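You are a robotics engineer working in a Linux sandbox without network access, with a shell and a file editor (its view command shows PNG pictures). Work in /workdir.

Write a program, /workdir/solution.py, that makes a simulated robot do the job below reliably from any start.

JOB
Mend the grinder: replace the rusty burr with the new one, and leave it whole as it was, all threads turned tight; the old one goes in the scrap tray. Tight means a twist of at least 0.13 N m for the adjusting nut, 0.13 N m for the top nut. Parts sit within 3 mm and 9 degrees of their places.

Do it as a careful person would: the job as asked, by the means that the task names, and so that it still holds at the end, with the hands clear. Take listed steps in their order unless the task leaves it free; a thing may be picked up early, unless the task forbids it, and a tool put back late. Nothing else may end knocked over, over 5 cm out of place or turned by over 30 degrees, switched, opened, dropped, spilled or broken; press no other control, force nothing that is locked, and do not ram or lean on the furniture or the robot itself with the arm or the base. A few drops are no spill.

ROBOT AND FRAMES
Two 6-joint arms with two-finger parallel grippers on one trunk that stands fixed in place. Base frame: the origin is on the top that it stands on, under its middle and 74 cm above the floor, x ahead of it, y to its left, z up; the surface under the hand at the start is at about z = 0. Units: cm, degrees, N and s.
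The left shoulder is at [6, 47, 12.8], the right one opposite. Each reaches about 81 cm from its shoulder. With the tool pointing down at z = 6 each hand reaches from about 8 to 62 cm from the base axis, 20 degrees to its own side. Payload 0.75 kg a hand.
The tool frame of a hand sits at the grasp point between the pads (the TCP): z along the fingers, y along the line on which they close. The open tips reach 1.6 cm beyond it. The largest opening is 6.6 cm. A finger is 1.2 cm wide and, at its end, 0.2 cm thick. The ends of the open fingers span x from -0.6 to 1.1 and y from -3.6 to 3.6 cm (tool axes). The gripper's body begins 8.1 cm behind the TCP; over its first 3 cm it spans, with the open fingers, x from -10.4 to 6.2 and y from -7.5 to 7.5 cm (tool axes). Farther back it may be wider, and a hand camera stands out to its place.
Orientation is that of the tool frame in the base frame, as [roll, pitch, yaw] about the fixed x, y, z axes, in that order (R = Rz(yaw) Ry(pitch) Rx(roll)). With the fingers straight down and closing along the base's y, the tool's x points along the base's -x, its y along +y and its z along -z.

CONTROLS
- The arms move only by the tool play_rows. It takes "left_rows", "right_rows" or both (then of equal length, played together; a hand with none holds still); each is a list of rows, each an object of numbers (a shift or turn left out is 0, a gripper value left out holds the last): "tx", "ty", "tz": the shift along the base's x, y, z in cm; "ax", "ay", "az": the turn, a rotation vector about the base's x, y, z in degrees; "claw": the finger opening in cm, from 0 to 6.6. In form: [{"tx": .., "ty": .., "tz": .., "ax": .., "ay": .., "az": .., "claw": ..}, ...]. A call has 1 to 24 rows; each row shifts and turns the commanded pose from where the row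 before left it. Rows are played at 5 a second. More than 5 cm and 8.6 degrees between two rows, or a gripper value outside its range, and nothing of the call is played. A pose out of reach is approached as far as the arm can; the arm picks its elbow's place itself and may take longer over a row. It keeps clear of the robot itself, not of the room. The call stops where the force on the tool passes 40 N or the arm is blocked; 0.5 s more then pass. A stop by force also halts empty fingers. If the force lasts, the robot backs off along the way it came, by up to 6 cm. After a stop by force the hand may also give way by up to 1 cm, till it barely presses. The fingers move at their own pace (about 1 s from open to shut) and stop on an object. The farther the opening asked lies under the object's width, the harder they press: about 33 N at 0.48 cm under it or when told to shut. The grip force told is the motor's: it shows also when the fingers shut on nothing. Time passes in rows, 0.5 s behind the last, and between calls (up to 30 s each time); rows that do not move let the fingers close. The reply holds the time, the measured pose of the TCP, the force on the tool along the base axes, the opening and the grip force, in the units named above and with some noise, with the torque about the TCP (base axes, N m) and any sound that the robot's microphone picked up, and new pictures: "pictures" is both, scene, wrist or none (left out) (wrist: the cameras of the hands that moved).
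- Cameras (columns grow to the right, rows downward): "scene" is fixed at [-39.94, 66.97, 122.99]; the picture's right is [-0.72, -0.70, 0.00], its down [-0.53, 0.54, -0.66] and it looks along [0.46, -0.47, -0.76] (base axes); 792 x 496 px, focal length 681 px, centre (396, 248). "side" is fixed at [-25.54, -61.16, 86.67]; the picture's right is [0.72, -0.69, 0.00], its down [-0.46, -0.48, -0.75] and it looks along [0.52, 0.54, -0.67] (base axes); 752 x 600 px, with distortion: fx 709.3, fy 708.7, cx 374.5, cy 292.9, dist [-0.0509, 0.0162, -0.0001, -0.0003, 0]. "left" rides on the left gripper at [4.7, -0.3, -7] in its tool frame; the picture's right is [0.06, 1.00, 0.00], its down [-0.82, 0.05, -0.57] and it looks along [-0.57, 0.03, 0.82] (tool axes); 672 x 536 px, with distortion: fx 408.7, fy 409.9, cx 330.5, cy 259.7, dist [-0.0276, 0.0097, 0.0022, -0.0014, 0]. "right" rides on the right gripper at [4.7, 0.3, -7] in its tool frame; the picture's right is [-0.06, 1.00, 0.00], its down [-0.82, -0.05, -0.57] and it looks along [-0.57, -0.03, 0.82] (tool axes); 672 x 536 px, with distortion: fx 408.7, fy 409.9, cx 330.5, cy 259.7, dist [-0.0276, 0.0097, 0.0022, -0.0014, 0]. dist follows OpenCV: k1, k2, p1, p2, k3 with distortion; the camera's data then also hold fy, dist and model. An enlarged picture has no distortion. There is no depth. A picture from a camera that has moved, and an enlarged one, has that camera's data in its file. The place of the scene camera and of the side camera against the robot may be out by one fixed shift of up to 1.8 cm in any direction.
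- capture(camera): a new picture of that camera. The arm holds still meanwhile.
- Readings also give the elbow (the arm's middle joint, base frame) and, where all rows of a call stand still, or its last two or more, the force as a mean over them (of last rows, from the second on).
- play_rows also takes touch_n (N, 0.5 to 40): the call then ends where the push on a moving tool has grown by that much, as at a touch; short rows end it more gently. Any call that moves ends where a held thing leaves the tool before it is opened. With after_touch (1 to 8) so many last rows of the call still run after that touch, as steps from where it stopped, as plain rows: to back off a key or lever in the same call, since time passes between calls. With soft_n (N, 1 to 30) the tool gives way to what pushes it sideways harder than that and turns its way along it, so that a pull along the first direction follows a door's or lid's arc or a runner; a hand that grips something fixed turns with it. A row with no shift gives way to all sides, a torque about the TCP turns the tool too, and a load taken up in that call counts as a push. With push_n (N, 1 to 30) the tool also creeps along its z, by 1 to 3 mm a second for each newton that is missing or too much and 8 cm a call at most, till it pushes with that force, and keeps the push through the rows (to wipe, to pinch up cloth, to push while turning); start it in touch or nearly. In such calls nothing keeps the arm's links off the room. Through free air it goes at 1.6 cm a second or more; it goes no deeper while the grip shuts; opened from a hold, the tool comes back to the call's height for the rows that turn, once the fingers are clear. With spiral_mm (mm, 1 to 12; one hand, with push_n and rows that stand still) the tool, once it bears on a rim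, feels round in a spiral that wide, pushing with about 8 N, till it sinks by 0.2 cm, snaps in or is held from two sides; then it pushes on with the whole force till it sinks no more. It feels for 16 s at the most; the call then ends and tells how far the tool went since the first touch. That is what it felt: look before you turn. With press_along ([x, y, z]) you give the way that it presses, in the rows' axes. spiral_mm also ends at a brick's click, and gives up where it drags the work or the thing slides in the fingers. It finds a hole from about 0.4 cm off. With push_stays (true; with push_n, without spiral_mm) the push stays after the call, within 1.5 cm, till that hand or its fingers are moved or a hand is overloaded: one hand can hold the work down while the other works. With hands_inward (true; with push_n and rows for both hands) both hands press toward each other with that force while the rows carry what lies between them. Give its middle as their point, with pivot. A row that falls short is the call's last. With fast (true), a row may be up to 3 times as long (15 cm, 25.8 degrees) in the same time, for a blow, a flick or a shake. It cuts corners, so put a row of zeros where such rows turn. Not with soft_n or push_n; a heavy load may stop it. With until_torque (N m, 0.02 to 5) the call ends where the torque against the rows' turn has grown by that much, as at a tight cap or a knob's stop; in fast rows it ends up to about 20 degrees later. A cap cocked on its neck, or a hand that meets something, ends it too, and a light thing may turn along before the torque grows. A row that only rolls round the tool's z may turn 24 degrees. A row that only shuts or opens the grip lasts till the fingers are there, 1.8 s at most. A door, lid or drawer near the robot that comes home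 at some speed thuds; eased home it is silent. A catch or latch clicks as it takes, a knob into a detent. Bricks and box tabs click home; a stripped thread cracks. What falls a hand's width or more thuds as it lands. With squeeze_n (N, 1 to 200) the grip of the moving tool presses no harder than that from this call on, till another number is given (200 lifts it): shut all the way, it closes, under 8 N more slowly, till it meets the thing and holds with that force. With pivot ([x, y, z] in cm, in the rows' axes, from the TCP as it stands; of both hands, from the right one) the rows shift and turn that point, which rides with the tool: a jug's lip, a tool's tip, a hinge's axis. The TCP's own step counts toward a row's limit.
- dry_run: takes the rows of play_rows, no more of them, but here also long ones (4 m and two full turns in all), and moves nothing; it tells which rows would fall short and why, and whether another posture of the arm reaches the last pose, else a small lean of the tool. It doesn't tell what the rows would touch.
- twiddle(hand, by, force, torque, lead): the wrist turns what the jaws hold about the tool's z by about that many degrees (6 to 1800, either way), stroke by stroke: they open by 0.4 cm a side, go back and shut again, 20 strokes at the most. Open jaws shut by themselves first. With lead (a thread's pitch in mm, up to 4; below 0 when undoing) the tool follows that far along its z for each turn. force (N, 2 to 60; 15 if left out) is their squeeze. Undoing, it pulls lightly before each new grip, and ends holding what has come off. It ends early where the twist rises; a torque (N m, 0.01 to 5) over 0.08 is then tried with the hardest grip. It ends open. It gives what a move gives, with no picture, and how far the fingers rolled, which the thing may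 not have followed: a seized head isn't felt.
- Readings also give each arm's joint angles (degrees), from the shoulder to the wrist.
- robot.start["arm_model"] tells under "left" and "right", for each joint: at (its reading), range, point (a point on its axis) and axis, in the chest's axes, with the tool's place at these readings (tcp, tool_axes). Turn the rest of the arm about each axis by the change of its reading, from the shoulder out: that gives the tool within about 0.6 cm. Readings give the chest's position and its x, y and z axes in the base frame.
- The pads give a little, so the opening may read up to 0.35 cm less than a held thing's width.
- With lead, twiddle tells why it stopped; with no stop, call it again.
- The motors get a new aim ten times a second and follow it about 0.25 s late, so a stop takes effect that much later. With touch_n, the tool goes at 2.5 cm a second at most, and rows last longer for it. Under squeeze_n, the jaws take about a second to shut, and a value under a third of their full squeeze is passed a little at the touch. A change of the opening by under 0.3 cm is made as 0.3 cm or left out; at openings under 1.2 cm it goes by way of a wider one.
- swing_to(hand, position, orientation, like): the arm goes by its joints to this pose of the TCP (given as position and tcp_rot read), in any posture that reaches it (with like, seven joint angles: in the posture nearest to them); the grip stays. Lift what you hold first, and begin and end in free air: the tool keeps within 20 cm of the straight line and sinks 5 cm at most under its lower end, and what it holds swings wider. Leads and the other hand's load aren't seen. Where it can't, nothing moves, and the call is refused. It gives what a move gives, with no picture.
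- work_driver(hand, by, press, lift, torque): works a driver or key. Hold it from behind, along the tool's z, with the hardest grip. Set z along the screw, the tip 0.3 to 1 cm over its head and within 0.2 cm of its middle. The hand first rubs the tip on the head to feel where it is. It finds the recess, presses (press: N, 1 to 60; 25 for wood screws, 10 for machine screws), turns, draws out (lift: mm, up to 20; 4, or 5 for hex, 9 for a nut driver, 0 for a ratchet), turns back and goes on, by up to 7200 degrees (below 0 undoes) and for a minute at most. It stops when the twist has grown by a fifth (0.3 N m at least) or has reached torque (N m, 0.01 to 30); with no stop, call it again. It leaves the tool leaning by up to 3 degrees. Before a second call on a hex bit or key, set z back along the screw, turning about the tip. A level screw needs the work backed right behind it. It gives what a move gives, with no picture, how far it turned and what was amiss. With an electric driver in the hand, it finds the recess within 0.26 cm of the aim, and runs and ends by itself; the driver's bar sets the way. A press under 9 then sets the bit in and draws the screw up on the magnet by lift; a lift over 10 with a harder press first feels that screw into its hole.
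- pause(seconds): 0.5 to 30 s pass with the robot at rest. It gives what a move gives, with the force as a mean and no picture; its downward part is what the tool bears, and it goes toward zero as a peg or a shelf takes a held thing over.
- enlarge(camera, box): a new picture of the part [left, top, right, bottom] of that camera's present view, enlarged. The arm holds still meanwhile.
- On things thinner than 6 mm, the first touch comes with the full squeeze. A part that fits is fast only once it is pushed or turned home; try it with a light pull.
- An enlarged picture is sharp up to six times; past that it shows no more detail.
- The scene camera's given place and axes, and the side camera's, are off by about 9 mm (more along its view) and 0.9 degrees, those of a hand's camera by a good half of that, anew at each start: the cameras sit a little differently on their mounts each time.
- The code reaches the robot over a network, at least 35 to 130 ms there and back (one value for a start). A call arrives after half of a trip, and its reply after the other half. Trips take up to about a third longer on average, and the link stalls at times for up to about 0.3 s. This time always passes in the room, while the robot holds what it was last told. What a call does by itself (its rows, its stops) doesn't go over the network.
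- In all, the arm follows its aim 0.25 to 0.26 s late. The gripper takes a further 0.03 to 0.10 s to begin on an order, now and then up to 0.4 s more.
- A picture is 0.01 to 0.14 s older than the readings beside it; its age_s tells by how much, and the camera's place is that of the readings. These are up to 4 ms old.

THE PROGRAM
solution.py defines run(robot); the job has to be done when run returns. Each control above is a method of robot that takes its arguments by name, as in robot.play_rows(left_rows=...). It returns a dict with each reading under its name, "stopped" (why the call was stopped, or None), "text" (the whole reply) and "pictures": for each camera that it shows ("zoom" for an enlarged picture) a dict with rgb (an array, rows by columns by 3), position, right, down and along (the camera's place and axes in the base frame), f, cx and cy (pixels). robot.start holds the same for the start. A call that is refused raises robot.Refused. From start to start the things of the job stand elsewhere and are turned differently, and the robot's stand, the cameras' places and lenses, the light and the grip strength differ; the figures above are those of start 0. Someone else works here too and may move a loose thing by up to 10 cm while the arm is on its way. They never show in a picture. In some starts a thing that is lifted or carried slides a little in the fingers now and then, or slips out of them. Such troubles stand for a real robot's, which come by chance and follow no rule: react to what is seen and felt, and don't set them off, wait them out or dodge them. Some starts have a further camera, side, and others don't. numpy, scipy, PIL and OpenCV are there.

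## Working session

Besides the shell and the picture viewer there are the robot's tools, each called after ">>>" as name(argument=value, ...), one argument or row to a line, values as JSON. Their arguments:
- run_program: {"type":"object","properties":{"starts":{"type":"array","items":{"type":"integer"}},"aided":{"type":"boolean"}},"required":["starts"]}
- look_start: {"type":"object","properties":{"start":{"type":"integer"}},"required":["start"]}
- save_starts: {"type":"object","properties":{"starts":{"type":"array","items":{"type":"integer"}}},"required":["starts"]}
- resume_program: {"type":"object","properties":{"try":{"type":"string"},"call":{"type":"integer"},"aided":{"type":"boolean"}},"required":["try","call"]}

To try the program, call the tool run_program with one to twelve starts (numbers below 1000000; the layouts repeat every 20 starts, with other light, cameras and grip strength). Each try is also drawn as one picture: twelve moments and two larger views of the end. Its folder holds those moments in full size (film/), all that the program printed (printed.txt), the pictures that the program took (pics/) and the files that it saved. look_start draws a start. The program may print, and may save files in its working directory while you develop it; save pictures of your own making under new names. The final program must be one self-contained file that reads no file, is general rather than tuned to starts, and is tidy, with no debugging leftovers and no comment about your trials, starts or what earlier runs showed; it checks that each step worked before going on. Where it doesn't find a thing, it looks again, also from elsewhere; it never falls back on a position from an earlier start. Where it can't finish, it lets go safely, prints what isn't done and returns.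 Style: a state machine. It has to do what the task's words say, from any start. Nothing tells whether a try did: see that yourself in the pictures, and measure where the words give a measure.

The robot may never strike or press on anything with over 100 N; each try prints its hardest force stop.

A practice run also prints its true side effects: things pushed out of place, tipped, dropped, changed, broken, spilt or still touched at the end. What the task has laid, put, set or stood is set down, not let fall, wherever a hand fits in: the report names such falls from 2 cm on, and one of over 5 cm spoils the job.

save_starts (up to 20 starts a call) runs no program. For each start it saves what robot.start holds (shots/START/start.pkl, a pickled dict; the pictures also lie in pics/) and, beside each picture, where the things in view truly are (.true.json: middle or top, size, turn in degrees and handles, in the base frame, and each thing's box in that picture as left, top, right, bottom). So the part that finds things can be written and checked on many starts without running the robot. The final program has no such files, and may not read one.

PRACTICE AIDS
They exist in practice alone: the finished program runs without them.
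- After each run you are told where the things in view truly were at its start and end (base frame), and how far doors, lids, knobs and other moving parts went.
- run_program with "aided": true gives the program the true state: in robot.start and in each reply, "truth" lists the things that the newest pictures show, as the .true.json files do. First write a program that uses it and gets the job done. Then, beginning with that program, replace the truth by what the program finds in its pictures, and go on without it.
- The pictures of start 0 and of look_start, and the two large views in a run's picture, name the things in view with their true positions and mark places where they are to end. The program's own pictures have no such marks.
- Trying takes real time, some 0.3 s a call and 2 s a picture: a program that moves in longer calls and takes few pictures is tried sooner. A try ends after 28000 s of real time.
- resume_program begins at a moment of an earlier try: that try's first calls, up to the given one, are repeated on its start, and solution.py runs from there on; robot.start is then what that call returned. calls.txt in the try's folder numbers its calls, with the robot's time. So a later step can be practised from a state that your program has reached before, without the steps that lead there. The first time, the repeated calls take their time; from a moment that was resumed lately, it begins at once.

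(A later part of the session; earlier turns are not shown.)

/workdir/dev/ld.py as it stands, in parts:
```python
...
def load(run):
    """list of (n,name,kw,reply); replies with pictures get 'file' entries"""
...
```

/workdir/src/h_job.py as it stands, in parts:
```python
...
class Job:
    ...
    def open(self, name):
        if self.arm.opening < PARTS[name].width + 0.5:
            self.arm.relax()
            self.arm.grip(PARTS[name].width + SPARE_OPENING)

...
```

```bash
cd /workdir && cat src/f_scene.py src/g_plan.py
```

```text
# ---------------------------------------------------------------- what is where

MIDDLE, EXTENT = np.array([20.0, 0.0]), 62      # the part of the table that is mapped
CELLS = lattice(MIDDLE, EXTENT, 1)
BETWEEN = 36                                    # how far from its middle the work between the two arms reaches
SIGHT = 45                                      # how far from a hand's camera the table is made out
LYING = spread(0.4, 0.4, 0.25, 0.5, 0.5, 10)    # how far a thing on the table may be from a guess of its pose


class Shot(namedtuple('Shot', 'arm q view front')):
    """A hand camera's picture with the arm's posture and what was in the hand."""

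    @property
    def camera(self):
        return self.arm.forward(self.q + self.arm.offsets) @ self.arm.mount

    def table(self, bodies):
        """The cells that the picture shows beside these bodies, and their colours."""
        seen = apply(inv(self.camera), np.c_[CELLS, np.zeros(len(CELLS))])
        pixels = self.view.project(seen)
        near = norm(CELLS - self.camera[:2, 3], axis=1) < SIGHT
        cells = np.flatnonzero(self.view.inside(pixels, 3) & (seen[:, 2] > 5) & near)
        covered = cv2.dilate(Outline(self.view, bodies, traced=[]).layers, np.ones((13, 13)))
        cells = cells[covered[tuple(pixels[cells, ::-1].astype(int).T)] == 0]
        return cells, log_colour(self.view.sample(pixels[cells] + lattice((0, 0), 2, 2)[:, None]).mean(0))


class Scene:
    """What is known of the grinder, the loose things and the table, and how it is found out."""

    def __init__(self, arms):
        self.arms = arms
        self.calibration = Calibration(arms)
        self.stack = {name: PARTS[name].seat for name in ['rusty burr', *UPPER_PARTS]}
        self.lying = {name: upright(*MIDDLE) for name in ('tray', 'burr')}
        self.missing = set(self.lying)
        self.rolls = {}     # for things that have strayed, and so may have fallen over: the angle at which they lie
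        self.held = None
        self.bare = None

    @property
    def grinder(self):
        return self.calibration.grinder

    @property
    def top(self):
        return [None, *self.stack][-1]

    @property
    def scrapped(self):
        """Whether the rusty burr lies in the tray."""
        burr, tray = self.lying.get('rusty burr'), self.lying['tray']
        return burr is not None and 'rusty burr' not in self.missing and np.abs((inv(tray) @ burr)[:2, 3]).max() < 4.5

    def on_shaft(self, z, yaw=0.0):
        return self.grinder @ upright(0, 0, z, yaw)

    def pose_of(self, name):
        return self.lying[name] @ rolled(name, self.rolls.get(name, 0))

    def front(self, arm):
        """What rides in front of the arm's camera."""
        held = [] if arm.hold is None else [(PARTS[self.held].shape, inv(arm.mount) @ arm.hold)]
        return [*held, arm.hand()]

    def shoot(self, arm, box=None):
        return Shot(arm, arm.q, arm.look(box), self.front(arm))

    def shown(self, arm, tool, solids, pose):
        """How much of that body's outline the camera would show with the tool there."""
        return Outline(arm.lens, [(solids, inv(tool @ arm.mount) @ pose), *self.front(arm)], traced=[0]).weight.sum()

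    def open_view(self, arm, tool, solids, pose):
        """The nearest tool pose beside the given one from which the held part leaves enough of that body in view."""
        ahead, left = heading(facing(tool)), heading(facing(tool) + 90)
        tools = [tool] + [shifted(tool, (*(y * left - 2 * ahead), 0)) for y in (5, -5, 8, -8, 11, -11)]
        shown = [self.shown(arm, T, solids, pose) for T in tools]
        enough = min(150, 0.85 * max(shown))
        order = sorted(range(len(tools)), key=lambda k: (-min(shown[k], enough), (k + 1) // 2, -arm.spare(tools[k])))
        return next(tools[k] for k in order if k == 0 or arm.allows(tools[k]))

    def bodies(self, *without):
        """The shapes and poses of all whose place is known."""
        names = sorted(set(self.lying) - self.missing - set(without))
        loose = [(THINGS[name].shape, self.pose_of(name)) for name in names]
        return [*loose, (grinder_shape(self.stack), self.grinder)]

    def obstacles(self, *without):
        return columns(TRUNK + [solid for shape, pose in self.bodies(*without) for solid in placed(shape, pose)])

    # ---- the first survey

    def fit_mount(self, arm, shots):
        """Finds how the camera sits on the hand from the fingers, which alone stay dark in all its pictures."""
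        view = copy(shots[0].view)
        view.rgb = np.max([shot.view.rgb for shot in shots], 0)
        fit = best(Fit(view, *arm.hand(), spread(0.5, 0.5, 0.6, 0.3, 0.3, 0.3), reach) for reach in (70, 40))
        if not sound(fit, 0.85):
            raise Trouble(f'the {arm.side} fingers are not to be made out')
        self.calibration.set_mount(arm, inv(fit.pose))

    def guess_grinder(self, views):
        """Places the grinder where most of the (view, camera) pairs show a red patch as large as its cover."""
        places = [place for view, camera in views for area, place in red_patches(view, camera, 11.5)
                  if 35 < area < 110 and np.abs(place - MIDDLE).max() < BETWEEN]
        if not places:
            raise Trouble('the grinder is not in sight')
        groups = [[other for other in places if norm(other - place) < 6] for place in places]
        self.calibration.place_grinder(upright(*np.median(max(groups, key=len), 0)), 3)

    def calibrate(self, arm, first):
        """Takes a picture of the grinder at rest and learns the arm's errors from it."""
        shot = self.shoot(arm)
        fit = self.match(shot, grinder_shape(self.stack), 7, 48 if first else 18)
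        if first:
            self.calibration.place_grinder(shot.camera @ fit.pose, 3)
        self.calibration.update(arm, fit)
        return shot

    def find_crank(self, shots):
        """Turns the grinder's frame by quarters till its x runs along the crank."""
        def evidence(yaw):
            total = 0
            for shot in shots:
                grinder = inv(shot.camera) @ self.grinder
                fit = Fit(shot.view, PARTS['crank'].shape, grinder @ upright(0, 0, self.stack['crank'], yaw),
                          spread(0.1, 0.1, 0.1, 1, 1, 2), 6, [(BODY, grinder)], shot.front)
                total += (fit.hit - 0.5).sum()
            return total

        self.calibration.state[-1] += max((0, 90, 180, 270), key=evidence)

    def chart(self, shots):
        """Marks the cells that show the table's own colour in any picture, or are taken up by known things."""
        bare = cKDTree(self.obstacles()[:, :2]).query(CELLS)[0] < 4
        for arm in self.arms:
            cells, colours = map(np.concatenate, zip(*[shot.table(shot.front) for shot in shots if shot.arm is arm]))
            bare[cells[table_coloured(colours)]] = True
        self.bare = ndimage.binary_closing(bare.reshape(2 * EXTENT + 1, -1), np.ones((3, 3)))

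    def bar(self, place):
        self.bare &= (norm(CELLS - place, axis=1) > 4).reshape(self.bare.shape)

    # ---- the grinder

    def match(self, shot, solids, reach, swing):
        """Fits the grinder where it is expected or, failing that, within that reach and swing of there."""
        pose, covariance = self.calibration.predict(shot.arm)
        covariance = 4 * covariance + spread(0.1, 0.1, 0.1, 0.3, 0.3, 0.5)
        fits = [Fit(shot.view, solids, pose, covariance, 12, before=shot.front)]
        if not sound(best(fits, 60), 0.75):
            yaws = yaw_of(self.grinder) + np.arange(-swing, swing + 1, 6)
            poses = sweep(shot.view, shot.camera, solids, self.grinder[:3, 3], reach, yaws, shot.front)
            fits += [Fit(shot.view, solids, inv(shot.camera) @ pose, spread(1, 1, 1, 4, 4, 4), 18, before=shot.front)
                     for pose in poses[:4]]
        fit = best(fits, 60)
        if not sound(fit, 0.6):
            raise Trouble('the grinder is not where it was')
        return fit

    def sight(self, arm, unsure=None, afresh=False):
        """Looks at the grinder and, if enough of it is in view, corrects its place against the arm."""
        shot, solids = self.shoot(arm), grinder_shape(self.stack, unsure)
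        if self.shown(arm, arm.pose, solids, self.grinder) > 80:
            fit = self.match(shot, solids, *((12, 36) if afresh else (3, 12)))
            change = twist_of(inv(self.grinder) @ shot.camera @ fit.pose)
            self.calibration.loosen(0.03 + 0.5 * norm(change[:2]), 0.1 + 0.5 * abs(change[5]))
            self.calibration.update(arm, fit)
        return shot

    def gauge(self, arm):
        """Looks at the grinder and measures how high its top part sits. False if the part is not on the shaft."""
        name, part = self.top, PARTS[self.top]
        shot = self.sight(arm, unsure=name)
        grinder = inv(shot.camera) @ self.grinder
        below = grinder_shape({other: z for other, z in self.stack.items() if other != name})

        def fit_at(z, yaw=0):
            return Fit(shot.view, part.shape, grinder @ upright(0, 0, z, yaw) @ frame(turn=(0, part.droop, 0)),
                       spread(0.05, 0.05, 0.3, 2, 3, 6), 8 + part.droop,
                       [(below, grinder)], [(shaft_above(z + part.height), grinder), *shot.front])

        fits = [fit_at(self.stack[name], yaw) for yaw in {0, part.drag}]
        if not sound(best(fits), 0.7):
            fits += map(fit_at, np.arange(part.seat, CLEAR, 0.4))
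        fit = best(fits)
        if sound(fit, 0.5):
            self.stack[name] = (inv(grinder) @ fit.pose)[2, 3]
        return sound(fit, 0.5)

    def rise(self, arm, most):
        """How far the grinder has come off the table with a hand that has risen by the most."""
        shot = self.shoot(arm)
        pose, covariance = self.calibration.predict(arm)
        covariance = 4 * covariance + spread(0.2, 0.2, 0.3, 1, 1, 1)
        fit = best((Fit(shot.view, grinder_shape(self.stack), pose @ upright(0, 0, z), covariance, 10,
                        before=shot.front) for z in (0, most / 2, most)), least=80)
        return (inv(pose) @ fit.pose)[2, 3] if sound(fit, 0.6) else 0.0

    # ---- loose things

    def spot(self, name, shot, reach, support, around=None):
        """Takes the thing to lie where the picture shows it, within reach of its last place or another.

        Gives the support for that, or 0 if there is less than asked."""
        thing, last = THINGS[name], self.lying[name]
        size, centre = radius_of(thing.shape), last[:3, 3] if around is None else around
        front = shot.front + [(grinder_shape(self.stack), inv(shot.camera) @ self.grinder)] * (name in self.missing)
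        others = [pose[:2, 3] for other, pose in self.lying.items() if other not in (name, 'tray', *self.missing)]
        fits = {}
        for roll in [0, *thing.rolls * (name in self.rolls)]:
            stance, period = rolled(name, roll), 360 if roll % 180 else thing.period
            axes = np.kron(np.eye(2), stance[:3, :3])
            yaws = yaw_of(last) + np.arange(-period / 2, period / 2 + 1, min(22.5, 70 / size))
            poses = [pose for pose in sweep(shot.view, shot.camera, thing.shape, centre, reach, yaws, front, stance)
                     if name == 'tray' or all(norm(pose[:2, 3] - place) > 2 for place in others)]
            for pose in [last @ stance] * (name not in self.missing) + poses[:4]:
                fit = Fit(shot.view, thing.shape, inv(shot.camera) @ pose, axes.T @ LYING @ axes, 10, before=front)
                fits[fit] = roll
        fit = best((fit for fit in fits if fit.tint > 0.22), least=min(10 * size, 45))
        if not sound(fit, support):
            return 0
        self.lying[name] = levelled(shot.camera @ fit.pose @ inv(rolled(name, fits[fit])))
        self.missing.discard(name)
        if name in self.rolls:
            self.rolls[name] = fits[fit]
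        return fit.support

    def blots(self, shot):
        """The places where something small and unknown shows amid bare table."""
        cells, colours = shot.table([(shape, inv(shot.camera) @ pose) for shape, pose in self.bodies()] + shot.front)
        shows = np.zeros(self.bare.shape, int)
        shows.flat[cells] = np.where(table_coloured(colours) | (norm(CELLS[cells], axis=1) < 8), 1, -1)
        odd = (shows < 0) & ndimage.binary_erosion(ndimage.binary_fill_holes(self.bare | (shows > 0)))
        _, _, sizes, middles = cv2.connectedComponentsWithStats(odd.astype(np.uint8))
        return [middle + MIDDLE - EXTENT for middle, area in zip(middles, sizes[:, cv2.CC_STAT_AREA]) if 2 < area < 250]

    def seek(self, arm, name):
        """Looks for a missing thing all over the picture; for one that has strayed, closely at blots and the tray."""
        shot, reach, support = self.shoot(arm), max(radius_of(THINGS[name].shape) + 1.5, 4), 0.62
        if name not in self.rolls:
            return self.spot(name, shot, BETWEEN, THINGS[name].sure)
        last, tray = self.lying[name][:2, 3], self.lying['tray'][:2, 3]
        places = self.blots(shot) + [tray] * bool(norm(tray - last) < 15)
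        for place in sorted(places, key=lambda place: norm(place - last))[:8]:
            seen = apply(inv(shot.camera), (*place, 0))
            if support < 0.85 and shot.view.inside(shot.view.project(seen)):
                close = self.shoot(arm, shot.view.box_round(seen, 12 * shot.view.f / seen[2]))
                support = max(support, self.spot(name, close, reach, support, (*place, 0)))
        return name not in self.missing

    def locate(self, arm, name):
        """Finds a thing on the table under the hand. False if it lies so differently that plans have to change."""
        shot, last = self.shoot(arm), self.pose_of(name)
        if not (self.spot(name, shot, 2, 0.42 if self.rolls.get(name) else 0.58) or self.spot(name, shot, 12, 0.72)):
            self.lose(name, last)
            raise Trouble(f'the {name} is not where it was')
        change = twist_of(inv(last) @ self.pose_of(name))
        return norm(change[:3]) < 1.5 and norm(change[3:]) < 15

    def measure_hold(self, arm, closely=False):
        """Measures how the part sits in the fingers."""
        part = PARTS[self.held]
        if not arm.grips(part.width):
            raise Trouble(f'the {self.held} is not held as it should be')
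        if crosswise(arm.hold):
            return
        view, axes = arm.look(), np.kron(np.eye(2), arm.hold[:3, :3])
        prior = axes.T @ spread(0.3, 0.3, 0.3, 1.5, 4, 4) @ axes

        def fit_after(x=0.0, z=0.0, tilt=0.0):
            slide = frame(PADS + (x, 0, z), (0, tilt, 0)) @ frame(-PADS)
            return Fit(view, part.shape, inv(arm.mount) @ slide @ arm.hold, prior, 14, before=[arm.hand()])

        fit = best([fit_after()])
        if not sound(fit, 0.75):
            slid = best(fit_after(x, z, tilt) for x in (0, -0.5, 0.5) for z in (0, 0.5) for tilt in (0, -12, 12))
            fit = slid if fit is None or sound(slid, fit.support + 0.15) else fit
        if sound(fit, 0.5) and closely:
            view = arm.look(view.box_round(apply(fit.pose, (0, 0, 0.7 * part.height)), view.size[1] / 5))
            prior = inv(inv(prior) + 0.3 * fit.information)
            fit = best([Fit(view, part.shape, fit.pose, prior, 8, before=[arm.hand()])])
        if sound(fit, 0.5):
            arm.hold = arm.mount @ fit.pose

    def forget(self, name):
        for record in (self.stack, self.lying, self.rolls):
            record.pop(name, None)
        self.missing.discard(name)

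    def take(self, arm, name, pose):
        self.held, arm.hold = name, inv(arm.pose) @ pose
        self.forget(name)

    def put_on(self, name, z):
        self.forget(name)
        self.stack[name] = z

    def lose(self, name, pose):
        """The part has to be looked for, below that pose first."""
        self.forget(name)
        self.lying[name] = upright(*pose[:2, 3], 0, yaw_of(pose))
        self.missing.add(name)
        self.rolls[name] = 0

    def let_go(self, arm):
        """The name and the pose of the part that leaves the hand."""
        name, pose = self.held, arm.pose @ arm.hold
        self.held = arm.hold = None
        return name, pose


# ---------------------------------------------------------------- choosing grips and places

SPARE_OPENING = 1.4     # how much wider than a part the fingers stand on their way round it
DETOUR = 6.0            # the awkwardness that is worth handing a part to the other arm
LEANS = (42, -30)       # the farthest that the hand leans close over the table: camera down, and camera up


class Planner:
    """Weighs the ways to hold, fit and put down one part by how awkward they are for an arm."""

    def __init__(self, scene, name):
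        self.scene, self.name, self.part = scene, name, PARTS[name]
        self.obstacles = scene.obstacles(name, *['tray'] * (name == 'rusty burr'))
        self.room = ndimage.distance_transform_edt(scene.bare) - ndimage.distance_transform_edt(~scene.bare)

    def room_at(self, points):
        """How far these places are from whatever is not known to be bare table."""
        return ndimage.map_coordinates(self.room, (points[:, :2] - MIDDLE + EXTENT).T[::-1], order=1, mode='nearest')

    def strain(self, arm, tool, on_table=True):
        """Infinite where the pose is out of reach or the hand would strike something."""
        if not arm.reaches(tool):
            return np.inf
        balls = arm.balls(tool, self.part.width + SPARE_OPENING)
        low = balls[balls[:, 2] - balls[:, 3] < TRAVEL]
        cost = (arm.attitude(tool)[2] / 160) ** 2 + tilt_of(tool) / 6 + 0.2 * max(0, 4 - arm.spare(tool))
        cost += 0.5 * np.clip(low[:, 3] + 2 - self.room_at(low), 0, 10).max(initial=0)
        if not on_table:
            return cost
        apart = balls[:, None, :3] - self.obstacles
        apart[..., 2] = np.maximum(apart[..., 2], 0)
        clearance = (norm(apart, axis=2).min(1) - balls[:, 3]).min()
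        return cost + max(0, 2.5 - clearance) ** 2 if clearance > 0.3 else np.inf

    def holds(self):
        """Poses of the part in the hand, each with its drawback. The crank's arm is best kept in view."""
        leans = (0, 4, 8, 12, -6, -12) if self.part.tips > 1 else (0, 4)
        faces = np.arange(-45, 46, 15) if self.part.period == 360 else np.arange(0, 360, 15)
        for face in faces:
            for lean in leans:
                tool = pointing_down((0, 0, self.part.tips + TIPS - PADS[2]), face, lean) @ frame(-PADS)
                yield inv(tool), abs(face) / 40 * (self.part.period == 360)

    def righting_holds(self, roll):
        """Holds on a part that has fallen over. The farther the hand leans to take it, the more it can tip it up."""
        for face in (90, -90):
            for taking, leaving in (LEANS, LEANS[::-1]):
                for share in (1, 0.7, 0.35, 0, -0.4):
                    lean = np.copysign(roll, leaving) + share * taking
                    yield inv(pointing_down(self.part.handle, face, lean) @ frame(-PADS)), abs(lean - leaving) / 3

    def along_shaft(self, arm, hold, yaw):
        tools = [self.scene.on_shaft(z, yaw) @ inv(hold) for z in (CLEAR, self.part.seat)]
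        return max(self.strain(arm, tool, False) for tool in tools) if arm.reaches(tools[0]) else np.inf

    def goal(self, arm, hold):
        """The cost and the yaw of the best way to bring the held part to where it is to end, turned as it was."""
        if crosswise(hold):
            return np.inf, 0
        if self.name == 'rusty burr':
            middle = self.scene.lying['tray'][:2, 3]
            return min((self.strain(arm, upright(*middle, TRAY_FLOOR, yaw) @ inv(hold)), yaw)
                       for yaw in range(0, 360, 30))
        turned = 1.5 * (self.name in ('collar', 'cover'))
        return min((self.along_shaft(arm, hold, yaw) + turned * (yaw != 0), yaw)
                   for yaw in range(0, 360, self.part.period or 30))

    def lift_off(self, arm):
        """The best hold for taking the part off the shaft."""
        options = [(self.along_shaft(arm, hold, 0) + drawback, hold) for hold, drawback in self.holds()]
        options = sorted((option for option in options if option[0] < np.inf), key=lambda option: option[0])
        if not options:
            raise Trouble(f'the {self.name} is out of reach')
        if self.name == 'rusty burr':
            options = [(cost + min(self.goal(arm, hold)[0], DETOUR), hold) for cost, hold in options[:30]]
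        return min(options, key=lambda option: option[0])[1]

    def pick_ups(self, arms, detour):
        """Arms and holds for taking the part from the table, best first."""
        options, pose, roll = [], self.scene.pose_of(self.name), self.scene.rolls.get(self.name)
        for arm in arms:
            for hold, drawback in self.righting_holds(roll) if roll else self.holds():
                cost = self.strain(arm, pose @ inv(hold)) + drawback
                options += [(cost + min(self.goal(arm, hold)[0], detour), arm, hold)] if cost < np.inf else []
        return [(arm, hold) for cost, arm, hold in sorted(options, key=lambda option: option[0]) if cost < np.inf]

    def parkings(self, arm, partner=None):
        """Poses on bare table for the held part, best first. Those that both arms reach are kept for handing over."""
        spots = lattice(MIDDLE, BETWEEN + 4, 2)
        spots = spots[(spots[:, 0] > 0) & (self.room_at(spots) > 3)]
        stretch = np.max([norm(spots - each.shoulder[:2], axis=1) for each in (arm, partner or arm)], 0)
        remoteness = 0.06 * np.abs(stretch - 33) + 0.02 * norm(spots - self.scene.grinder[:2, 3], axis=1)
        if not partner:
            remoteness += 1.5 * np.all([norm(spots - each.shoulder[:2], axis=1) < 60 for each in self.scene.arms], 0)
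        stance = np.eye(4)
        if crosswise(arm.hold):
            tipped = [pointing_down((0, 0, 0), 0, lean) @ arm.hold for lean in LEANS]
            stance = grounded(self.part.shape, max(tipped, key=lambda pose: pose[2, 2]))
        others, foot = cKDTree(self.scene.obstacles()[:, :2]), columns(self.part.shape)
        upright_holds = [hold for hold, _ in self.holds() if tilt_of(hold) < 1][::2]
        options = []
        for k in np.argsort(remoteness):
            if len(options) > 8 and remoteness[k] > min(cost for cost, _ in options):
                break
            here = []
            for yaw in range(0, 360, 45):
                pose = upright(*spots[k], 0, yaw) @ stance
                taken = apply(pose, foot)
                gap = min(others.query(taken[:, :2])[0].min(), self.room_at(taken).min())
                if gap > 3:
                    here.append((0.3 * max(0, 7 - gap) + self.strain(arm, pose @ inv(arm.hold)), pose))
            cost, pose = min(here, key=lambda option: option[0], default=(np.inf, None))
            if partner and cost < np.inf:
                cost += min(self.strain(partner, upright(*pose[:2, 3], 0, yaw_of(pose)) @ inv(hold))
                            for hold in upright_holds)
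            options += [(cost + remoteness[k], pose)] if cost < np.inf else []
        return [pose for _, pose in sorted(options, key=lambda option: option[0])]
```

```bash
cd /workdir && cat src/h_job.py
```

```text
# ---------------------------------------------------------------- the job

STROKE = 160.0          # how far the hand rolls to either side when it turns a nut
TIGHT = 0.195           # N m with which a nut is done up: well over what is asked, and under what the pads bear
OVER_GRINDER = 20.6     # fingertips at this height are clear of the whole grinder
OVER_TABLE = 5.5        # and at this height of all that lies on the table
MOST_STEPS, MOST_TROUBLES = 300, 20
SEARCH_ROUND = [(10, 18), (10, -18), (36, 46), (36, 23), (30, 0), (36, -23), (36, -46)]

# Where a part is tried, one after the other, against the place at which the shaft is seen: x, y and yaw.
TRIES = [(0, 0, 0), (0, 0, 0), *[(*(0.07 * heading(a)), 0) for a in (0, 180, 60, 240, 120, 300)], (0, 0, 4), (0, 0, -4),
         *[(*(0.14 * heading(a)), 0) for a in (30, 210, 90, 270, 150, 330)]]


class Job:
    """A state machine: every state does one step, checks it and returns the next state."""

    def __init__(self, robot):
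        self.robot = robot
        self.arms = [Arm(robot, side) for side in ('left', 'right')]
        self.scene = Scene(self.arms)
        self.nuts = {name: 'tight' for name, part in PARTS.items() if part.pitch}   # or 'running', or 'free'
        self.parked = set()
        self.troubles = 0

    def run(self):
        state = self.survey
        for _ in range(MOST_STEPS):
            try:
                state = state()
            except (Trouble, self.robot.Refused) as trouble:
                print(f'Trouble: {trouble}.')
                self.troubles += 1
                state = self.recover
            if state is None:
                return
            if self.troubles > MOST_TROUBLES:
                break
        self.give_up()

    @property
    def due(self):
        """The part that is to be brought to its place next, once the rusty burr is out."""
        if 'rusty burr' in self.scene.stack:
            return None
        return ['burr', *UPPER_PARTS, None][len(self.scene.stack)] if self.scene.scrapped else 'rusty burr'

    # ---- states: finding out and deciding

    def survey(self):
        """Finds the grinder, the tray, the new burr and the bare table, and learns the arms' errors."""
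        scene = self.scene = Scene(self.arms)
        x, y, turn = ((13, 24, 0), (20, 21, 25), (11, 30, 12))[self.troubles % 3]
        shots = []
        for arm in self.arms:
            self.arm, side = arm, np.sign(arm.shoulder[1])
            for yaw in (-130, -60, 10):
                arm.travel(pointing_down((x, y * side, 30), (yaw + turn) * side))
                shots.append(scene.shoot(arm))
            scene.fit_mount(arm, shots[-3:])
        fixed = [View(picture) for name, picture in self.robot.start['pictures'].items() if name in ('scene', 'side')]
        scene.guess_grinder([(shot.view, shot.camera) for shot in shots] + [(view, view.read) for view in fixed])
        worker, close = self.nearest(scene.grinder), []
        for arm in sorted(self.arms, key=lambda arm: arm is worker):
            self.use(arm)
            for _ in self.look_round(scene.grinder, TRAVEL):
                close.append(scene.calibrate(arm, first=not close))
        if not close:
            raise Trouble('no hand can get a look at the grinder')
        scene.find_crank(close)
        for name in ('tray', 'burr'):
            any(scene.spot(name, shot, BETWEEN, THINGS[name].sure) for shot in close + shots)
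        scene.chart(close + shots)
        return self.choose

    def choose(self):
        scene, top = self.scene, self.scene.top
        if scene.missing:
            return self.search
        if scene.held:
            return self.carry
        if 'rusty burr' in scene.stack or top and scene.stack[top] > PARTS[top].seat + PARTS[top].thread + 0.3:
            return self.lift_off if self.nuts.get(top, 'free') == 'free' else self.unscrew
        if self.nuts.get(top, 'tight') != 'tight':
            return self.screw_on
        return self.pick_up if self.due else self.inspect

    def carry(self):
        """Decides whether the held part goes to its place or on the table."""
        name = self.scene.held
        arm = self.use(next(arm for arm in self.arms if arm.hold is not None))
        if name != self.due:
            return self.park
        limit = np.inf if name in self.parked or arm is self.finisher(name) else DETOUR
        if Planner(self.scene, name).goal(arm, arm.hold)[0] >= limit:
            return self.park
        return self.scrap if name == 'rusty burr' else self.fit_on

    def search(self):
        """Looks for a missing thing, first where it was last and then all over the table."""
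        scene = self.scene
        name = max(scene.missing)
        last = scene.lying[name][:2, 3]
        for place in [last, *sorted(SEARCH_ROUND, key=lambda place: norm(place - last))]:
            arm = self.use(self.nearest(upright(*place)))
            for _ in self.look_round(upright(*place), TRAVEL + 5, first=self.troubles):
                if scene.seek(arm, name):
                    return self.choose
        self.troubles += MOST_TROUBLES // 2
        raise Trouble(f'the {name} is nowhere to be seen')

    def inspect(self):
        """Makes sure that the rusty burr is still in the tray."""
        scene = self.scene
        arm = self.use(self.nearest(scene.lying['tray']))
        next(self.look_round(scene.lying['tray'], TRAVEL), None)
        for name in ('tray', 'rusty burr'):
            scene.locate(arm, name)
        return self.finish if scene.scrapped else self.choose

    # ---- states: at the grinder

    def unscrew(self):
        """Undoes the nut on top, till two strokes have begun at the very end of its thread."""
        name, part = self.scene.top, PARTS[self.scene.top]
        arm, rise, last_strokes = self.reach_round_nut(), part.pitch * STROKE / 180, 0
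        self.nuts[name] = 'running'
        for _ in range(int(part.thread / rise) + 4):
            self.regrip(-STROKE)
            left = part.seat + part.thread - self.scene.stack[name]
            arm.spin(2 * STROKE, sink=-np.clip(left, 0, rise))
            last_strokes += left < 0.12
            if last_strokes == 2:
                break
        self.open(name)
        arm.spin(-arm.roll)
        self.nuts[name] = 'free'
        return self.choose

    def lift_off(self):
        """Draws the top part off the shaft, watching that the grinder stays on the table."""
        scene, name = self.scene, self.scene.top
        arm = self.use(self.nearest(scene.grinder))
        self.reach_round(Planner(scene, name).lift_off(arm))
        self.close(name)
        start, way = arm.pose, CLEAR + 0.5 - scene.stack[name]
        scene.take(arm, name, scene.on_shaft(scene.stack[name]))
        for rise in np.linspace(0.8, way, int(way / 3) + 2):
            if not arm.creep(raised(start, rise), 0.5, 15) or scene.rise(arm, rise) > 0.4:
                arm.creep(start, 0.4, 5)
                self.leave_on_shaft('running')
                raise Trouble(f'the {name} does not come off')
        scene.measure_hold(arm)
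        return self.choose

    def fit_on(self):
        """Slides the held part down the shaft, trying a little to the side where it catches."""
        scene, arm, name = self.scene, self.arm, self.scene.held
        rest = PARTS[name].seat + PARTS[name].thread
        yaw = Planner(scene, name).goal(arm, arm.hold)[1]

        def tool(z, x=0, y=0, turn=0):
            return scene.on_shaft(z, yaw) @ upright(x, y, 0, turn) @ inv(arm.hold)

        arm.travel(scene.open_view(arm, tool(CLEAR + 2), grinder_shape(scene.stack), scene.grinder))
        scene.sight(arm, afresh=True)
        scene.measure_hold(arm)
        arm.travel(tool(CLEAR + 0.5))
        arm.settle(tool(CLEAR), 0.15)
        height = CLEAR
        for offset in TRIES:
            scene.sight(arm)
            scene.measure_hold(arm, closely=True)
            arm.settle(tool(height, *offset), 0.05, 0.2, free=height == CLEAR)
            arm.creep(tool(rest - 0.6, *offset), 0.3, 5)
            height = (arm.pose @ arm.hold)[2, 3]
            if height < rest + 0.35:
                if PARTS[name].drag:
                    arm.spin(wrap(yaw_of(scene.grinder) + PARTS[name].drag - yaw_of(arm.pose @ arm.hold)))
                self.leave_on_shaft('free')
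                self.gauge()
                return self.choose
            height = min(height + 0.8, CLEAR)
            arm.creep(tool(height, *offset), 0.6)
        raise Trouble(f'the {name} does not go down the shaft')

    def screw_on(self):
        """Runs the nut on top down in whole strokes, and the last of the way in short steps till it is tight."""
        name, part = self.scene.top, PARTS[self.scene.top]
        arm, idle = self.reach_round_nut(), []
        for _ in range(5):
            arm.spin_on(-8)
            idle.append(arm.twist)
        for stroke in range(int(part.thread / part.pitch) + 8):
            self.regrip(STROKE)
            self.nuts[name], gap = 'running', self.scene.stack[name] - part.seat
            if stroke == 3 and gap > part.thread - part.pitch:
                break
            if gap > 1.3 * part.pitch + 0.1:
                arm.spin(-2 * STROKE, sink=0.3, until_torque=0.3)
            elif self.tighten(np.median(idle)):
                self.open(name)
                self.gauge()
                if self.scene.stack[name] > part.seat + 0.2:
                    break
                self.nuts[name] = 'tight'
                return self.choose
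        print(f'The {name} does not run down its thread, and is put on anew.')
        self.troubles += 1
        self.open(name)
        return self.refit_nut

    def refit_nut(self):
        self.unscrew()
        return self.lift_off

    # ---- states: on the table

    def park(self):
        """Puts the held part down on bare table, within reach of the arm that is to carry it on.

        A part that has been picked up from its side is put down so nearly upright that it settles on its foot."""
        scene, arm, name = self.scene, self.arm, self.scene.held
        poses = Planner(scene, name).parkings(arm, self.finisher(name) if name == self.due else None)
        pose = next((pose for pose in poses[:15] if arm.allows(pose @ inv(arm.hold))), None)
        if pose is None:
            raise Trouble(f'there is no room for the {name}')
        self.set_down(pose)
        self.parked.add(name)
        return self.choose

    def scrap(self):
        """Stands the rusty burr in the middle of the tray."""
        scene, arm = self.scene, self.arm
        yaw = Planner(scene, scene.held).goal(arm, arm.hold)[1]
        above = upright(*scene.lying['tray'][:2, 3], CLEAR + 2, yaw) @ inv(arm.hold)
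        arm.travel(scene.open_view(arm, above, TRAY, scene.lying['tray']))
        if scene.locate(arm, 'tray'):
            self.set_down(upright(*scene.lying['tray'][:2, 3], TRAY_FLOOR, yaw))
        return self.choose

    def pick_up(self):
        """Takes the part that is due from the table."""
        scene, name, part = self.scene, self.due, PARTS[self.due]
        planner = Planner(scene, name)
        options = planner.pick_ups(self.arms, np.inf) * (name in self.parked) or planner.pick_ups(self.arms, DETOUR)

        def tool(tips=part.tips):
            return raised(scene.pose_of(name), tips - part.tips) @ inv(hold)

        for arm, hold in options[:60]:
            if self.use(arm).allows(tool()):
                break
        else:
            scene.missing.add(name)
            raise Trouble(f'no hand can get at the {name}')
        arm.grip(part.width + SPARE_OPENING)
        arm.travel(tool(OVER_TABLE))
        if not scene.locate(arm, name):
            return self.pick_up
        arm.settle(tool(max(part.height, 2) + 0.8), 0.15, 0.3)
        if not (arm.creep(tool(part.tips + 0.4), 0.6, 6) and scene.locate(arm, name)):
            raise Trouble(f'the fingers do not get round the {name}')
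        arm.settle(tool(), 0.08, 0.08)
        self.close(name)
        scene.take(arm, name, scene.pose_of(name))
        arm.glide(raised(arm.pose, 3), 1)
        scene.measure_hold(arm)
        return self.choose

    # ---- states: after trouble, and at the end

    def recover(self):
        """Gets the hand free and finds out what it still holds."""
        scene, arm = self.scene, self.arm
        arm.anchor()
        if scene.held and not arm.grips(PARTS[scene.held].width):
            scene.lose(*scene.let_go(arm))
        if not scene.held:
            arm.grip(max(arm.opening + SPARE_OPENING, 4.2))
        if arm.pose[2, 3] < TRAVEL - 2:
            arm.creep(raised(arm.pose, TRAVEL - 2 - arm.pose[2, 3]), 1)
        return self.survey if scene.bare is None else self.take_stock

    def take_stock(self):
        """Finds the grinder again and what is on top of its shaft."""
        scene = self.scene
        arm = self.use(min(self.arms, key=lambda arm: (arm.hold is not None, arm is not self.nearest(scene.grinder))))
        for name in scene.missing - {'tray'}:
            if norm((scene.lying[name] - scene.grinder)[:2, 3]) < 3:
                scene.put_on(name, PARTS[name].seat + PARTS[name].thread)
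        for _ in self.look_round(scene.grinder, TRAVEL, first=self.troubles):
            scene.sight(arm, unsure=scene.top, afresh=True)
            if not scene.top or scene.gauge(arm):
                return self.choose
        if scene.top:
            scene.lose(scene.top, scene.grinder)
        return self.choose

    def finish(self):
        for arm in self.arms:
            self.retire(arm)
        print('The grinder is whole with its new burr, both nuts are tight, and the rusty burr is in the tray.')

    def give_up(self):
        """Sets down what is held, takes the hands away and tells what is left to do."""
        scene = self.scene
        steps = [self.recover, *[lambda: scene.held and self.carry() and self.park()] * 3]
        for step in steps + [lambda arm=arm: self.retire(arm) for arm in self.arms]:
            with suppress(Trouble, self.robot.Refused):
                step()
        undone = [f'the {name} is not on the grinder' for name in ['burr', *UPPER_PARTS] if name not in scene.stack]
        undone += [f'the {name} is not tight' for name, state in self.nuts.items() if state != 'tight']
        undone += ['the rusty burr is not seen in the tray'] * (not scene.scrapped)
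        print('Not done: ' + '; '.join(undone) + '.')

    # ---- moves that the states share

    def nearest(self, pose):
        return min(self.arms, key=lambda arm: norm(pose[:2, 3] - arm.shoulder[:2]))

    def finisher(self, name):
        """The arm that is nearest to where the part is to end."""
        return self.nearest(self.scene.lying['tray'] if name == 'rusty burr' else self.scene.grinder)

    def retire(self, arm):
        self.arm = arm
        rest = pointing_down((25, 42 * np.sign(arm.shoulder[1]), TRAVEL + 6), 0)
        if norm((arm.pose - rest)[:3, 3]) > 4:
            arm.travel(rest)

    def use(self, arm):
        """Takes the other arm out of this one's way."""
        self.retire(next(other for other in self.arms if other is not arm))
        self.arm = arm
        return arm

    def look_round(self, pose, height, first=0):
        """Takes the hand to one vantage point after another from which its camera shows that place."""
        arm, place = self.arm, pose[:2, 3]
        outward, beyond = arm.outward(place), max(0, norm(place - arm.shoulder[:2]) - 55)
        for roll, back, over in np.roll([(0, 8, 3), (-70, 5, 0), (70, 5, 0)], -first, 0):
            yaw = outward + roll / (1 + beyond / 5)
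            vantage = pointing_down((*(place - back * heading(yaw) - beyond * heading(outward)), height + over), yaw)
            if arm.allows(vantage):
                arm.travel(vantage)
                yield vantage

    def gauge(self):
        """Measures the height of the top part, which has to be on the shaft."""
        if not self.scene.gauge(self.arm):
            raise Trouble(f'the {self.scene.top} is not to be seen on the shaft')

    def reach_round(self, hold):
        """Brings the open fingers round the top part, so that they would hold it like that."""
        scene, arm, name = self.scene, self.arm, self.scene.top

        def tool(tips=0.0):
            return scene.on_shaft(max(scene.stack[name], tips - PARTS[name].tips)) @ inv(hold)

        arm.grip(PARTS[name].width + SPARE_OPENING)
        if np.any(arm.miss(tool()) > (0.5, 0.5, 60)):
            arm.travel(tool(OVER_GRINDER + 0.6))
            scene.sight(arm, unsure=None if name == 'cover' else name, afresh=True)
            arm.travel(tool(OVER_GRINDER))
            arm.settle(tool(OVER_GRINDER), 0.15, 0.3)
            if not arm.creep(raised(tool(), 0.3), 0.8, 8):
                raise Trouble(f'the fingers do not get round the {name}')
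        else:
            arm.spin(wrap(facing(tool()) - facing(arm.pose)))
        self.gauge()
        arm.settle(tool(), 0.07, 0.1)

    def on_axis(self, yaw):
        """The tool pose for turning the nut on top."""
        scene = self.scene
        return pointing_down(scene.on_shaft(scene.stack[scene.top] + PARTS[scene.top].tips + TIPS)[:3, 3], yaw)

    def reach_round_nut(self):
        scene = self.scene
        arm = self.use(self.nearest(scene.grinder))
        self.reach_round(inv(self.on_axis(arm.outward(scene.grinder[:2, 3]))) @ scene.on_shaft(scene.stack[scene.top]))
        return arm

    def regrip(self, roll):
        """Lets go of the nut, rolls the wrist to that side and grips the nut again, right on the wrist's axis."""
        arm, name = self.arm, self.scene.top
        self.open(name)
        arm.spin(roll - arm.roll)
        self.gauge()
        arm.settle(self.on_axis(facing(arm.pose)), 0.07)
        self.close(name)

    def tighten(self, idle):
        """One stroke in short steps. True once the twist, less that of the empty hand, shows the nut to be tight."""
        arm, twists = self.arm, [0.1]
        arm.spin(0, sink=0.3 + PARTS[self.scene.top].pitch)
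        while arm.roll > -STROKE:
            arm.spin_on(-3 if max(twists[-3:]) > 0.08 else -8)
            twists.append((arm.steady_twist() if arm.twist - idle > 0.12 else arm.twist) - idle)
            if twists[-1] > TIGHT or min(twists[-5:]) > TIGHT - 0.035:
                return True
            if twists[-1] < max(twists) - 0.05 > 0.1:
                break
        return False

    def close(self, name):
        self.arm.grip(0)
        if not self.arm.grips(PARTS[name].width):
            raise Trouble(f'the fingers have not closed on the {name}')

    def open(self, name):
        if self.arm.opening < PARTS[name].width + 0.5:
            self.arm.relax()
            self.arm.grip(PARTS[name].width + SPARE_OPENING)

    def leave_on_shaft(self, thread):
        """Lets go of the held part on the shaft; a nut is then in that state."""
        name, pose = self.scene.let_go(self.arm)
        self.scene.put_on(name, pose[2, 3])
        if name in self.nuts:
            self.nuts[name] = thread
        self.open(name)

    def set_down(self, pose):
        """Lowers the held part till it is felt to stand, lets go, and sees where it is."""
        scene, arm, name = self.scene, self.arm, self.scene.held
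        arm.travel(raised(pose, OVER_TABLE - 1) @ inv(arm.hold))
        scene.measure_hold(arm)
        arm.settle(raised(pose, 1.8) @ inv(arm.hold), 0.25, 0.3)
        arm.creep(raised(pose, -1.2) @ inv(arm.hold), 0.3, 5)
        if (arm.pose @ arm.hold - pose)[2, 3] > 0.65:
            scene.bar(pose[:2, 3])
            raise Trouble(f'something is in the way of the {name}')
        scene.lying[name] = levelled(scene.let_go(arm)[1])
        self.open(name)
        arm.creep(raised(arm.pose, max(PARTS[name].height - PARTS[name].tips + 1, 2.5)), 1.2)
        if pose[2, 2] > 0.999:
            scene.locate(arm, name)
        else:
            scene.lose(name, pose)
            self.troubles += 1


def run(robot):
    Job(robot).run()
```

```bash
cd /workdir && cat dev/lg.sh dev/build.sh dev/e_drop.py dev/trace.py; ls runs | tail -20
```

```text
# lg.sh run from to [exclude-regex]
awk -v a=$2 -v b=$3 '$1>=a && $1<=b' /workdir/runs/$1/log.txt | grep -v "allows True" | grep -Ev "${4:-sight d|settle n[0-5] }" | sed -E 's/^ *([0-9]+) +[0-9]+ +/\1 /; s/ +/ /g; s/([^0-9])0\./\1./g; s/\.0 / /g; s/\[ /[/g; s/ \]/]/g; s/adjusting nut/adj/; s/ miss//; s/ True//' | cut -c1-${W:-175}
#!/bin/bash
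# build.sh [dev files to append]
cd /workdir
python - "$@" <<'P'
import glob,sys
parts=[open(f).read().strip('\n') for f in sorted(glob.glob('src/*.py'))]+[open(f'dev/{n}.py').read() for n in sys.argv[1:]]
open('solution.py','w').write('\n\n\n'.join(parts).rstrip('\n')+'\n')
P
python -m py_compile solution.py
# ---- dev experiment: lay parts on their sides and practise standing them up
class DropJob(Job):
    def __init__(s,robot):
        super().__init__(robot); s.rng=np.random.default_rng(int(abs(robot.start['left_position'][0])*1000+abs(robot.start['right_position'][1])*100))
        s.ex='burr'; s.stage=0; s.result=[]
    @property
    def due(s): return s.ex
    def next(s,how):
        s.result.append((s.ex,how)); _log('##',how,s.ex,_truth(s.ex))
        s.ex={'burr':'top nut','top nut':'crank','crank':None}[s.ex]; s.stage=0; s.troubles=0
        return s.choose
    def finish(s): print(s.result)
    def choose(s):
        sc=s.scene
        if s.ex is None: return s.finish
        if s.troubles>8:
            if sc.held: print(s.result,'stuck'); return None
            sc.forget(s.ex); return s.next('FAILED')
        if sc.missing or sc.held or s.ex in sc.stack: return super().choose()
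        return s.pick_up
    def carry(s):
        sc=s.scene; name=sc.held; arm=s.use(next(a for a in s.arms if a.hold is not None))
        if arm.pose[2,3]<20: arm.glide(raised(arm.pose,TRAVEL-arm.pose[2,3]))
        if s.stage>=2:
            if crosswise(arm.hold): return s.park
            s.park(); return s.next('OK')
        pl=Planner(sc,name); spots=lattice(MIDDLE,40,2); tree=cKDTree(sc.obstacles()[:,:2])
        spots=spots[(np.minimum(tree.query(spots)[0],pl.room_at(spots))>(11 if name=='crank' else 7))&(spots[:,0]>8)&(norm(spots-arm.shoulder[:2],axis=1)<48)]
        for k in range(400):
            at=spots[s.rng.integers(len(spots))]
            if crosswise(arm.hold):
                lean=min(np.arange(-30,43),key=lambda l:abs((pointing_down((0,0,0),0,l)@arm.hold)[2,2]))
                R=pointing_down((0,0,0),s.rng.uniform(0,360),lean)
            else: R=arm.posed((*at,0),np.r_[68*heading(-90+s.rng.uniform(-30,30)),s.rng.choice([-90,90]) if name=='crank' else 0]); R[:3,3]=0
            pose=grounded(PARTS[name].shape,shifted(R@arm.hold,(*at,0))); T=pose@inv(arm.hold)
            T=raised(T,.3 if crosswise(arm.hold) else max(.5,(9.5 if name=='crank' else 6.5)-T[2,3]))
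            b=arm.balls(T,5); low=b[b[:,2]-b[:,3]<22]
            if arm.spare(T)>3 and abs(arm.attitude(T)[2])<160 and (tree.query(low[:,:2])[0]-low[:,3]).min()>1 and pl.room_at(low).min()>3 and arm.allows(T): break
        else: s.stage+=1; _log('## no spot'); return s.choose
        arm.travel(raised(T,3)); arm.glide(T,1); name,pose=sc.let_go(arm); sc.lose(name,pose); s.stage+=1; s.troubles=0
        _log('## laid',name,at,'tilt %.0f'%np.degrees(np.arccos(pose[2,2])))
        arm.grip(6.6); arm.glide(raised(arm.pose,6))
        return s.choose
def run(robot):
    _T.f=open('log.txt','w'); _T.job=DropJob(Rec(robot)); _T.job.run()
# ---- dev tracing (not part of the final program)
import sys as _sys
np.set_printoptions(precision=2,suppress=True,linewidth=250)
_N={'cover':'hopper cover','collar':'locking collar','crank':'grinder crank','tray':'boxmill scrap'}
class _T: job=None; fits=[]; f=None; pic=0
def _truth(name):
    for _,_,_,r in _T.job.robot.log[::-1]:
        if r.get('truth'):
            for t in r['truth']:
                if t['name']==_N.get(name,name): return 'T[%s z%s y%s t%s]'%(t.get('centre',t.get('top'))[:2],t.get('foot_top_z',[0])[0],t['yaw'],t.get('tilt'))
            return 'T[unseen]'
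    return ''
def _log(*a):
    print('%4d %4.0f'%(_T.job.robot.n,_T.job.arm.reply['time']),*a,file=_T.f,flush=True)
_best=best
def best(fits,least=8):
    f=_best(fits,least); _T.fits.append(f); return f
def _sup(k): return ' '.join('%.2f/%d'%(f.support,len(f.hit)) if f else '-' for f in _T.fits[k:])
def _wrap(cls,name,before,after):
    f=getattr(cls,name)
    def g(self,*a,**k):
        del _T.fits[:-40]; mark=object(); n0=_T.job.robot.n; b=before(self,*a,**k); keep=_T.fits; _T.fits=[]; r='RAISED'
        try: r=f(self,*a,**k); return r
        finally: _log(after(self,r,b,n0,*a,**k),_sup(0)); _T.fits=keep
    setattr(cls,name,g)
_no=lambda *a,**k:None
def _pz(T): return '%s y%.0f t%.1f'%(T[:3,3],yaw_of(T),tilt_of(T))
def _forces(arm,n0,key='_wrist_force',i=2,fmt='%.0f'): return ' '.join(fmt%r[arm.side+key][i] for n,_,_,r in _T.job.robot.log[n0+1:] if arm.side+key in r)
for _n in 'survey search inspect unscrew lift_off fit_on screw_on park scrap pick_up recover take_stock give_up'.split():
    def _b(s,n=_n): _log('==',n,s.scene.held or (s.due if n=='pick_up' else s.scene.top)); return s.scene.held
    _wrap(Job,_n,_b,lambda s,r,b,n0,n=_n:'-- %s %s %s grinder %s %s'%(n,s.arm.side,repr(_sys.exc_info()[1]) if r=='RAISED' else '',s.scene.calibration.state[24:],_truth('grinder')))
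_wrap(Arm,'creep',_no,lambda s,r,b,n0,t,*a,**k:'  creep %s to %.2f miss %s Fz %s Fxy %s'%(r,apply(s.pose,s.point)[2],s.miss(t),_forces(s,n0),s.force[:2]))
_wrap(Arm,'settle',_no,lambda s,r,b,n0,t,*a,**k:'  settle n%d miss %s'%(_T.job.robot.n-n0,s.miss(t)))
_wrap(Arm,'allows',_no,lambda s,r,b,n0,t:'  allows %s %s'%(r,t[:3,3]))
_wrap(Job,'close',_no,lambda s,r,b,n0,name:'  close w%.2f g%.0f F%s roll %.0f'%(s.arm.opening,s.arm.reply[s.arm.side+'_grip_force'],s.arm.force,s.arm.roll))
_wrap(Job,'tighten',_no,lambda s,r,b,n0,idle:'  tighten %s idle %.2f Mz %s'%(r,idle,_forces(s.arm,n0,'_moment',2,'%.2f')))
_wrap(Scene,'sight',lambda s,a,**k:inv(a.camera)@s.on_shaft(17),lambda s,r,b,n0,a,**k:'  sight d%s'%twist_of(inv(b)@inv(a.camera)@s.on_shaft(17)))
_wrap(Scene,'calibrate',_no,lambda s,r,b,n0,a,first:'  cal %s %s %s'%(a.side,a.offsets,s.calibration.state[24:]))
_wrap(Scene,'fit_mount',_no,lambda s,r,b,n0,a,sh:'  mount')
_wrap(Scene,'gauge',_no,lambda s,r,b,n0,a:'  gauge %s %s %.2f %s'%(s.top,r,s.stack[s.top],_truth(s.top)))
_wrap(Scene,'rise',_no,lambda s,r,b,n0,a,m:'  rise %s %s %s'%(r if r=='RAISED' else round(r,2),_truth('grinder'),_truth(s.held)))
_wrap(Scene,'spot',lambda s,n,*a:s.lying[n],lambda s,r,b,n0,n,sh,reach,sup,*a:'  spot %s r%d %s roll %s %s d%s %s'%(n,reach,r,s.rolls.get(n),_pz(s.lying[n]),twist_of(inv(b)@s.lying[n])[[0,1,2,5]],_truth(n)))
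_wrap(Scene,'measure_hold',lambda s,a,**k:a.hold,lambda s,r,b,n0,a,**k:'  hold%s d%s on %s %s'%('!'*len(k),twist_of(inv(b)@a.hold),_pz(inv(s.grinder)@a.pose@a.hold),_truth(s.held)))
def run(robot):
    _T.f=open('log.txt','w'); _T.job=Job(Rec(robot)); _T.job.run()
023_start0
023_start1
023_start13
023_start14
023_start4
023_start7
023_start8
023_start9
024_start101
024_start104
024_start107
024_start108
024_start109
024_start113
025_start105
025_start106
025_start111
025_start112
025_start115
025_start116
```

```bash
cd /workdir && python3 - <<'E'
import json,glob
for s in range(20):
    fs=sorted(glob.glob(f'shots/{s}/**/*.true.json',recursive=True))
    seen={}
    for f in fs:
        d=json.load(open(f))
        it=d if isinstance(d,list) else d.get('things',d)
        for t in (it if isinstance(it,list) else it.values()):
            if isinstance(t,dict): seen[t.get('name')]=t
    if s==0: print(fs, {k:v for k,v in seen.items() if 'leaf' in str(k)})
    print(s,[(k[:8],[round(x) for x in (v.get('middle') or v.get('top'))[:2]],round(v.get('turn',0))) for k,v in seen.items() if any(w in k for w in ('leaf','tray','new','grinder'))])
E
```

```text
['shots/0/pics/000_left.true.json', 'shots/0/pics/000_right.true.json', 'shots/0/pics/000_scene.true.json', 'shots/0/pics/000_side.true.json'] {'leaflet': {'name': 'leaflet', 'centre': [35.8, 32.9, 13.3], 'size': [42.0, 19.3, 26.5], 'yaw': -87.0, 'tilt': 0, 'foot_top_z': [0.0, 26.5], 'box': [152, 63, 367, 305]}}Traceback (most recent call last):
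  File "<stdin>", line 11, in <module>
TypeError: 'NoneType' object is not subscriptable
```

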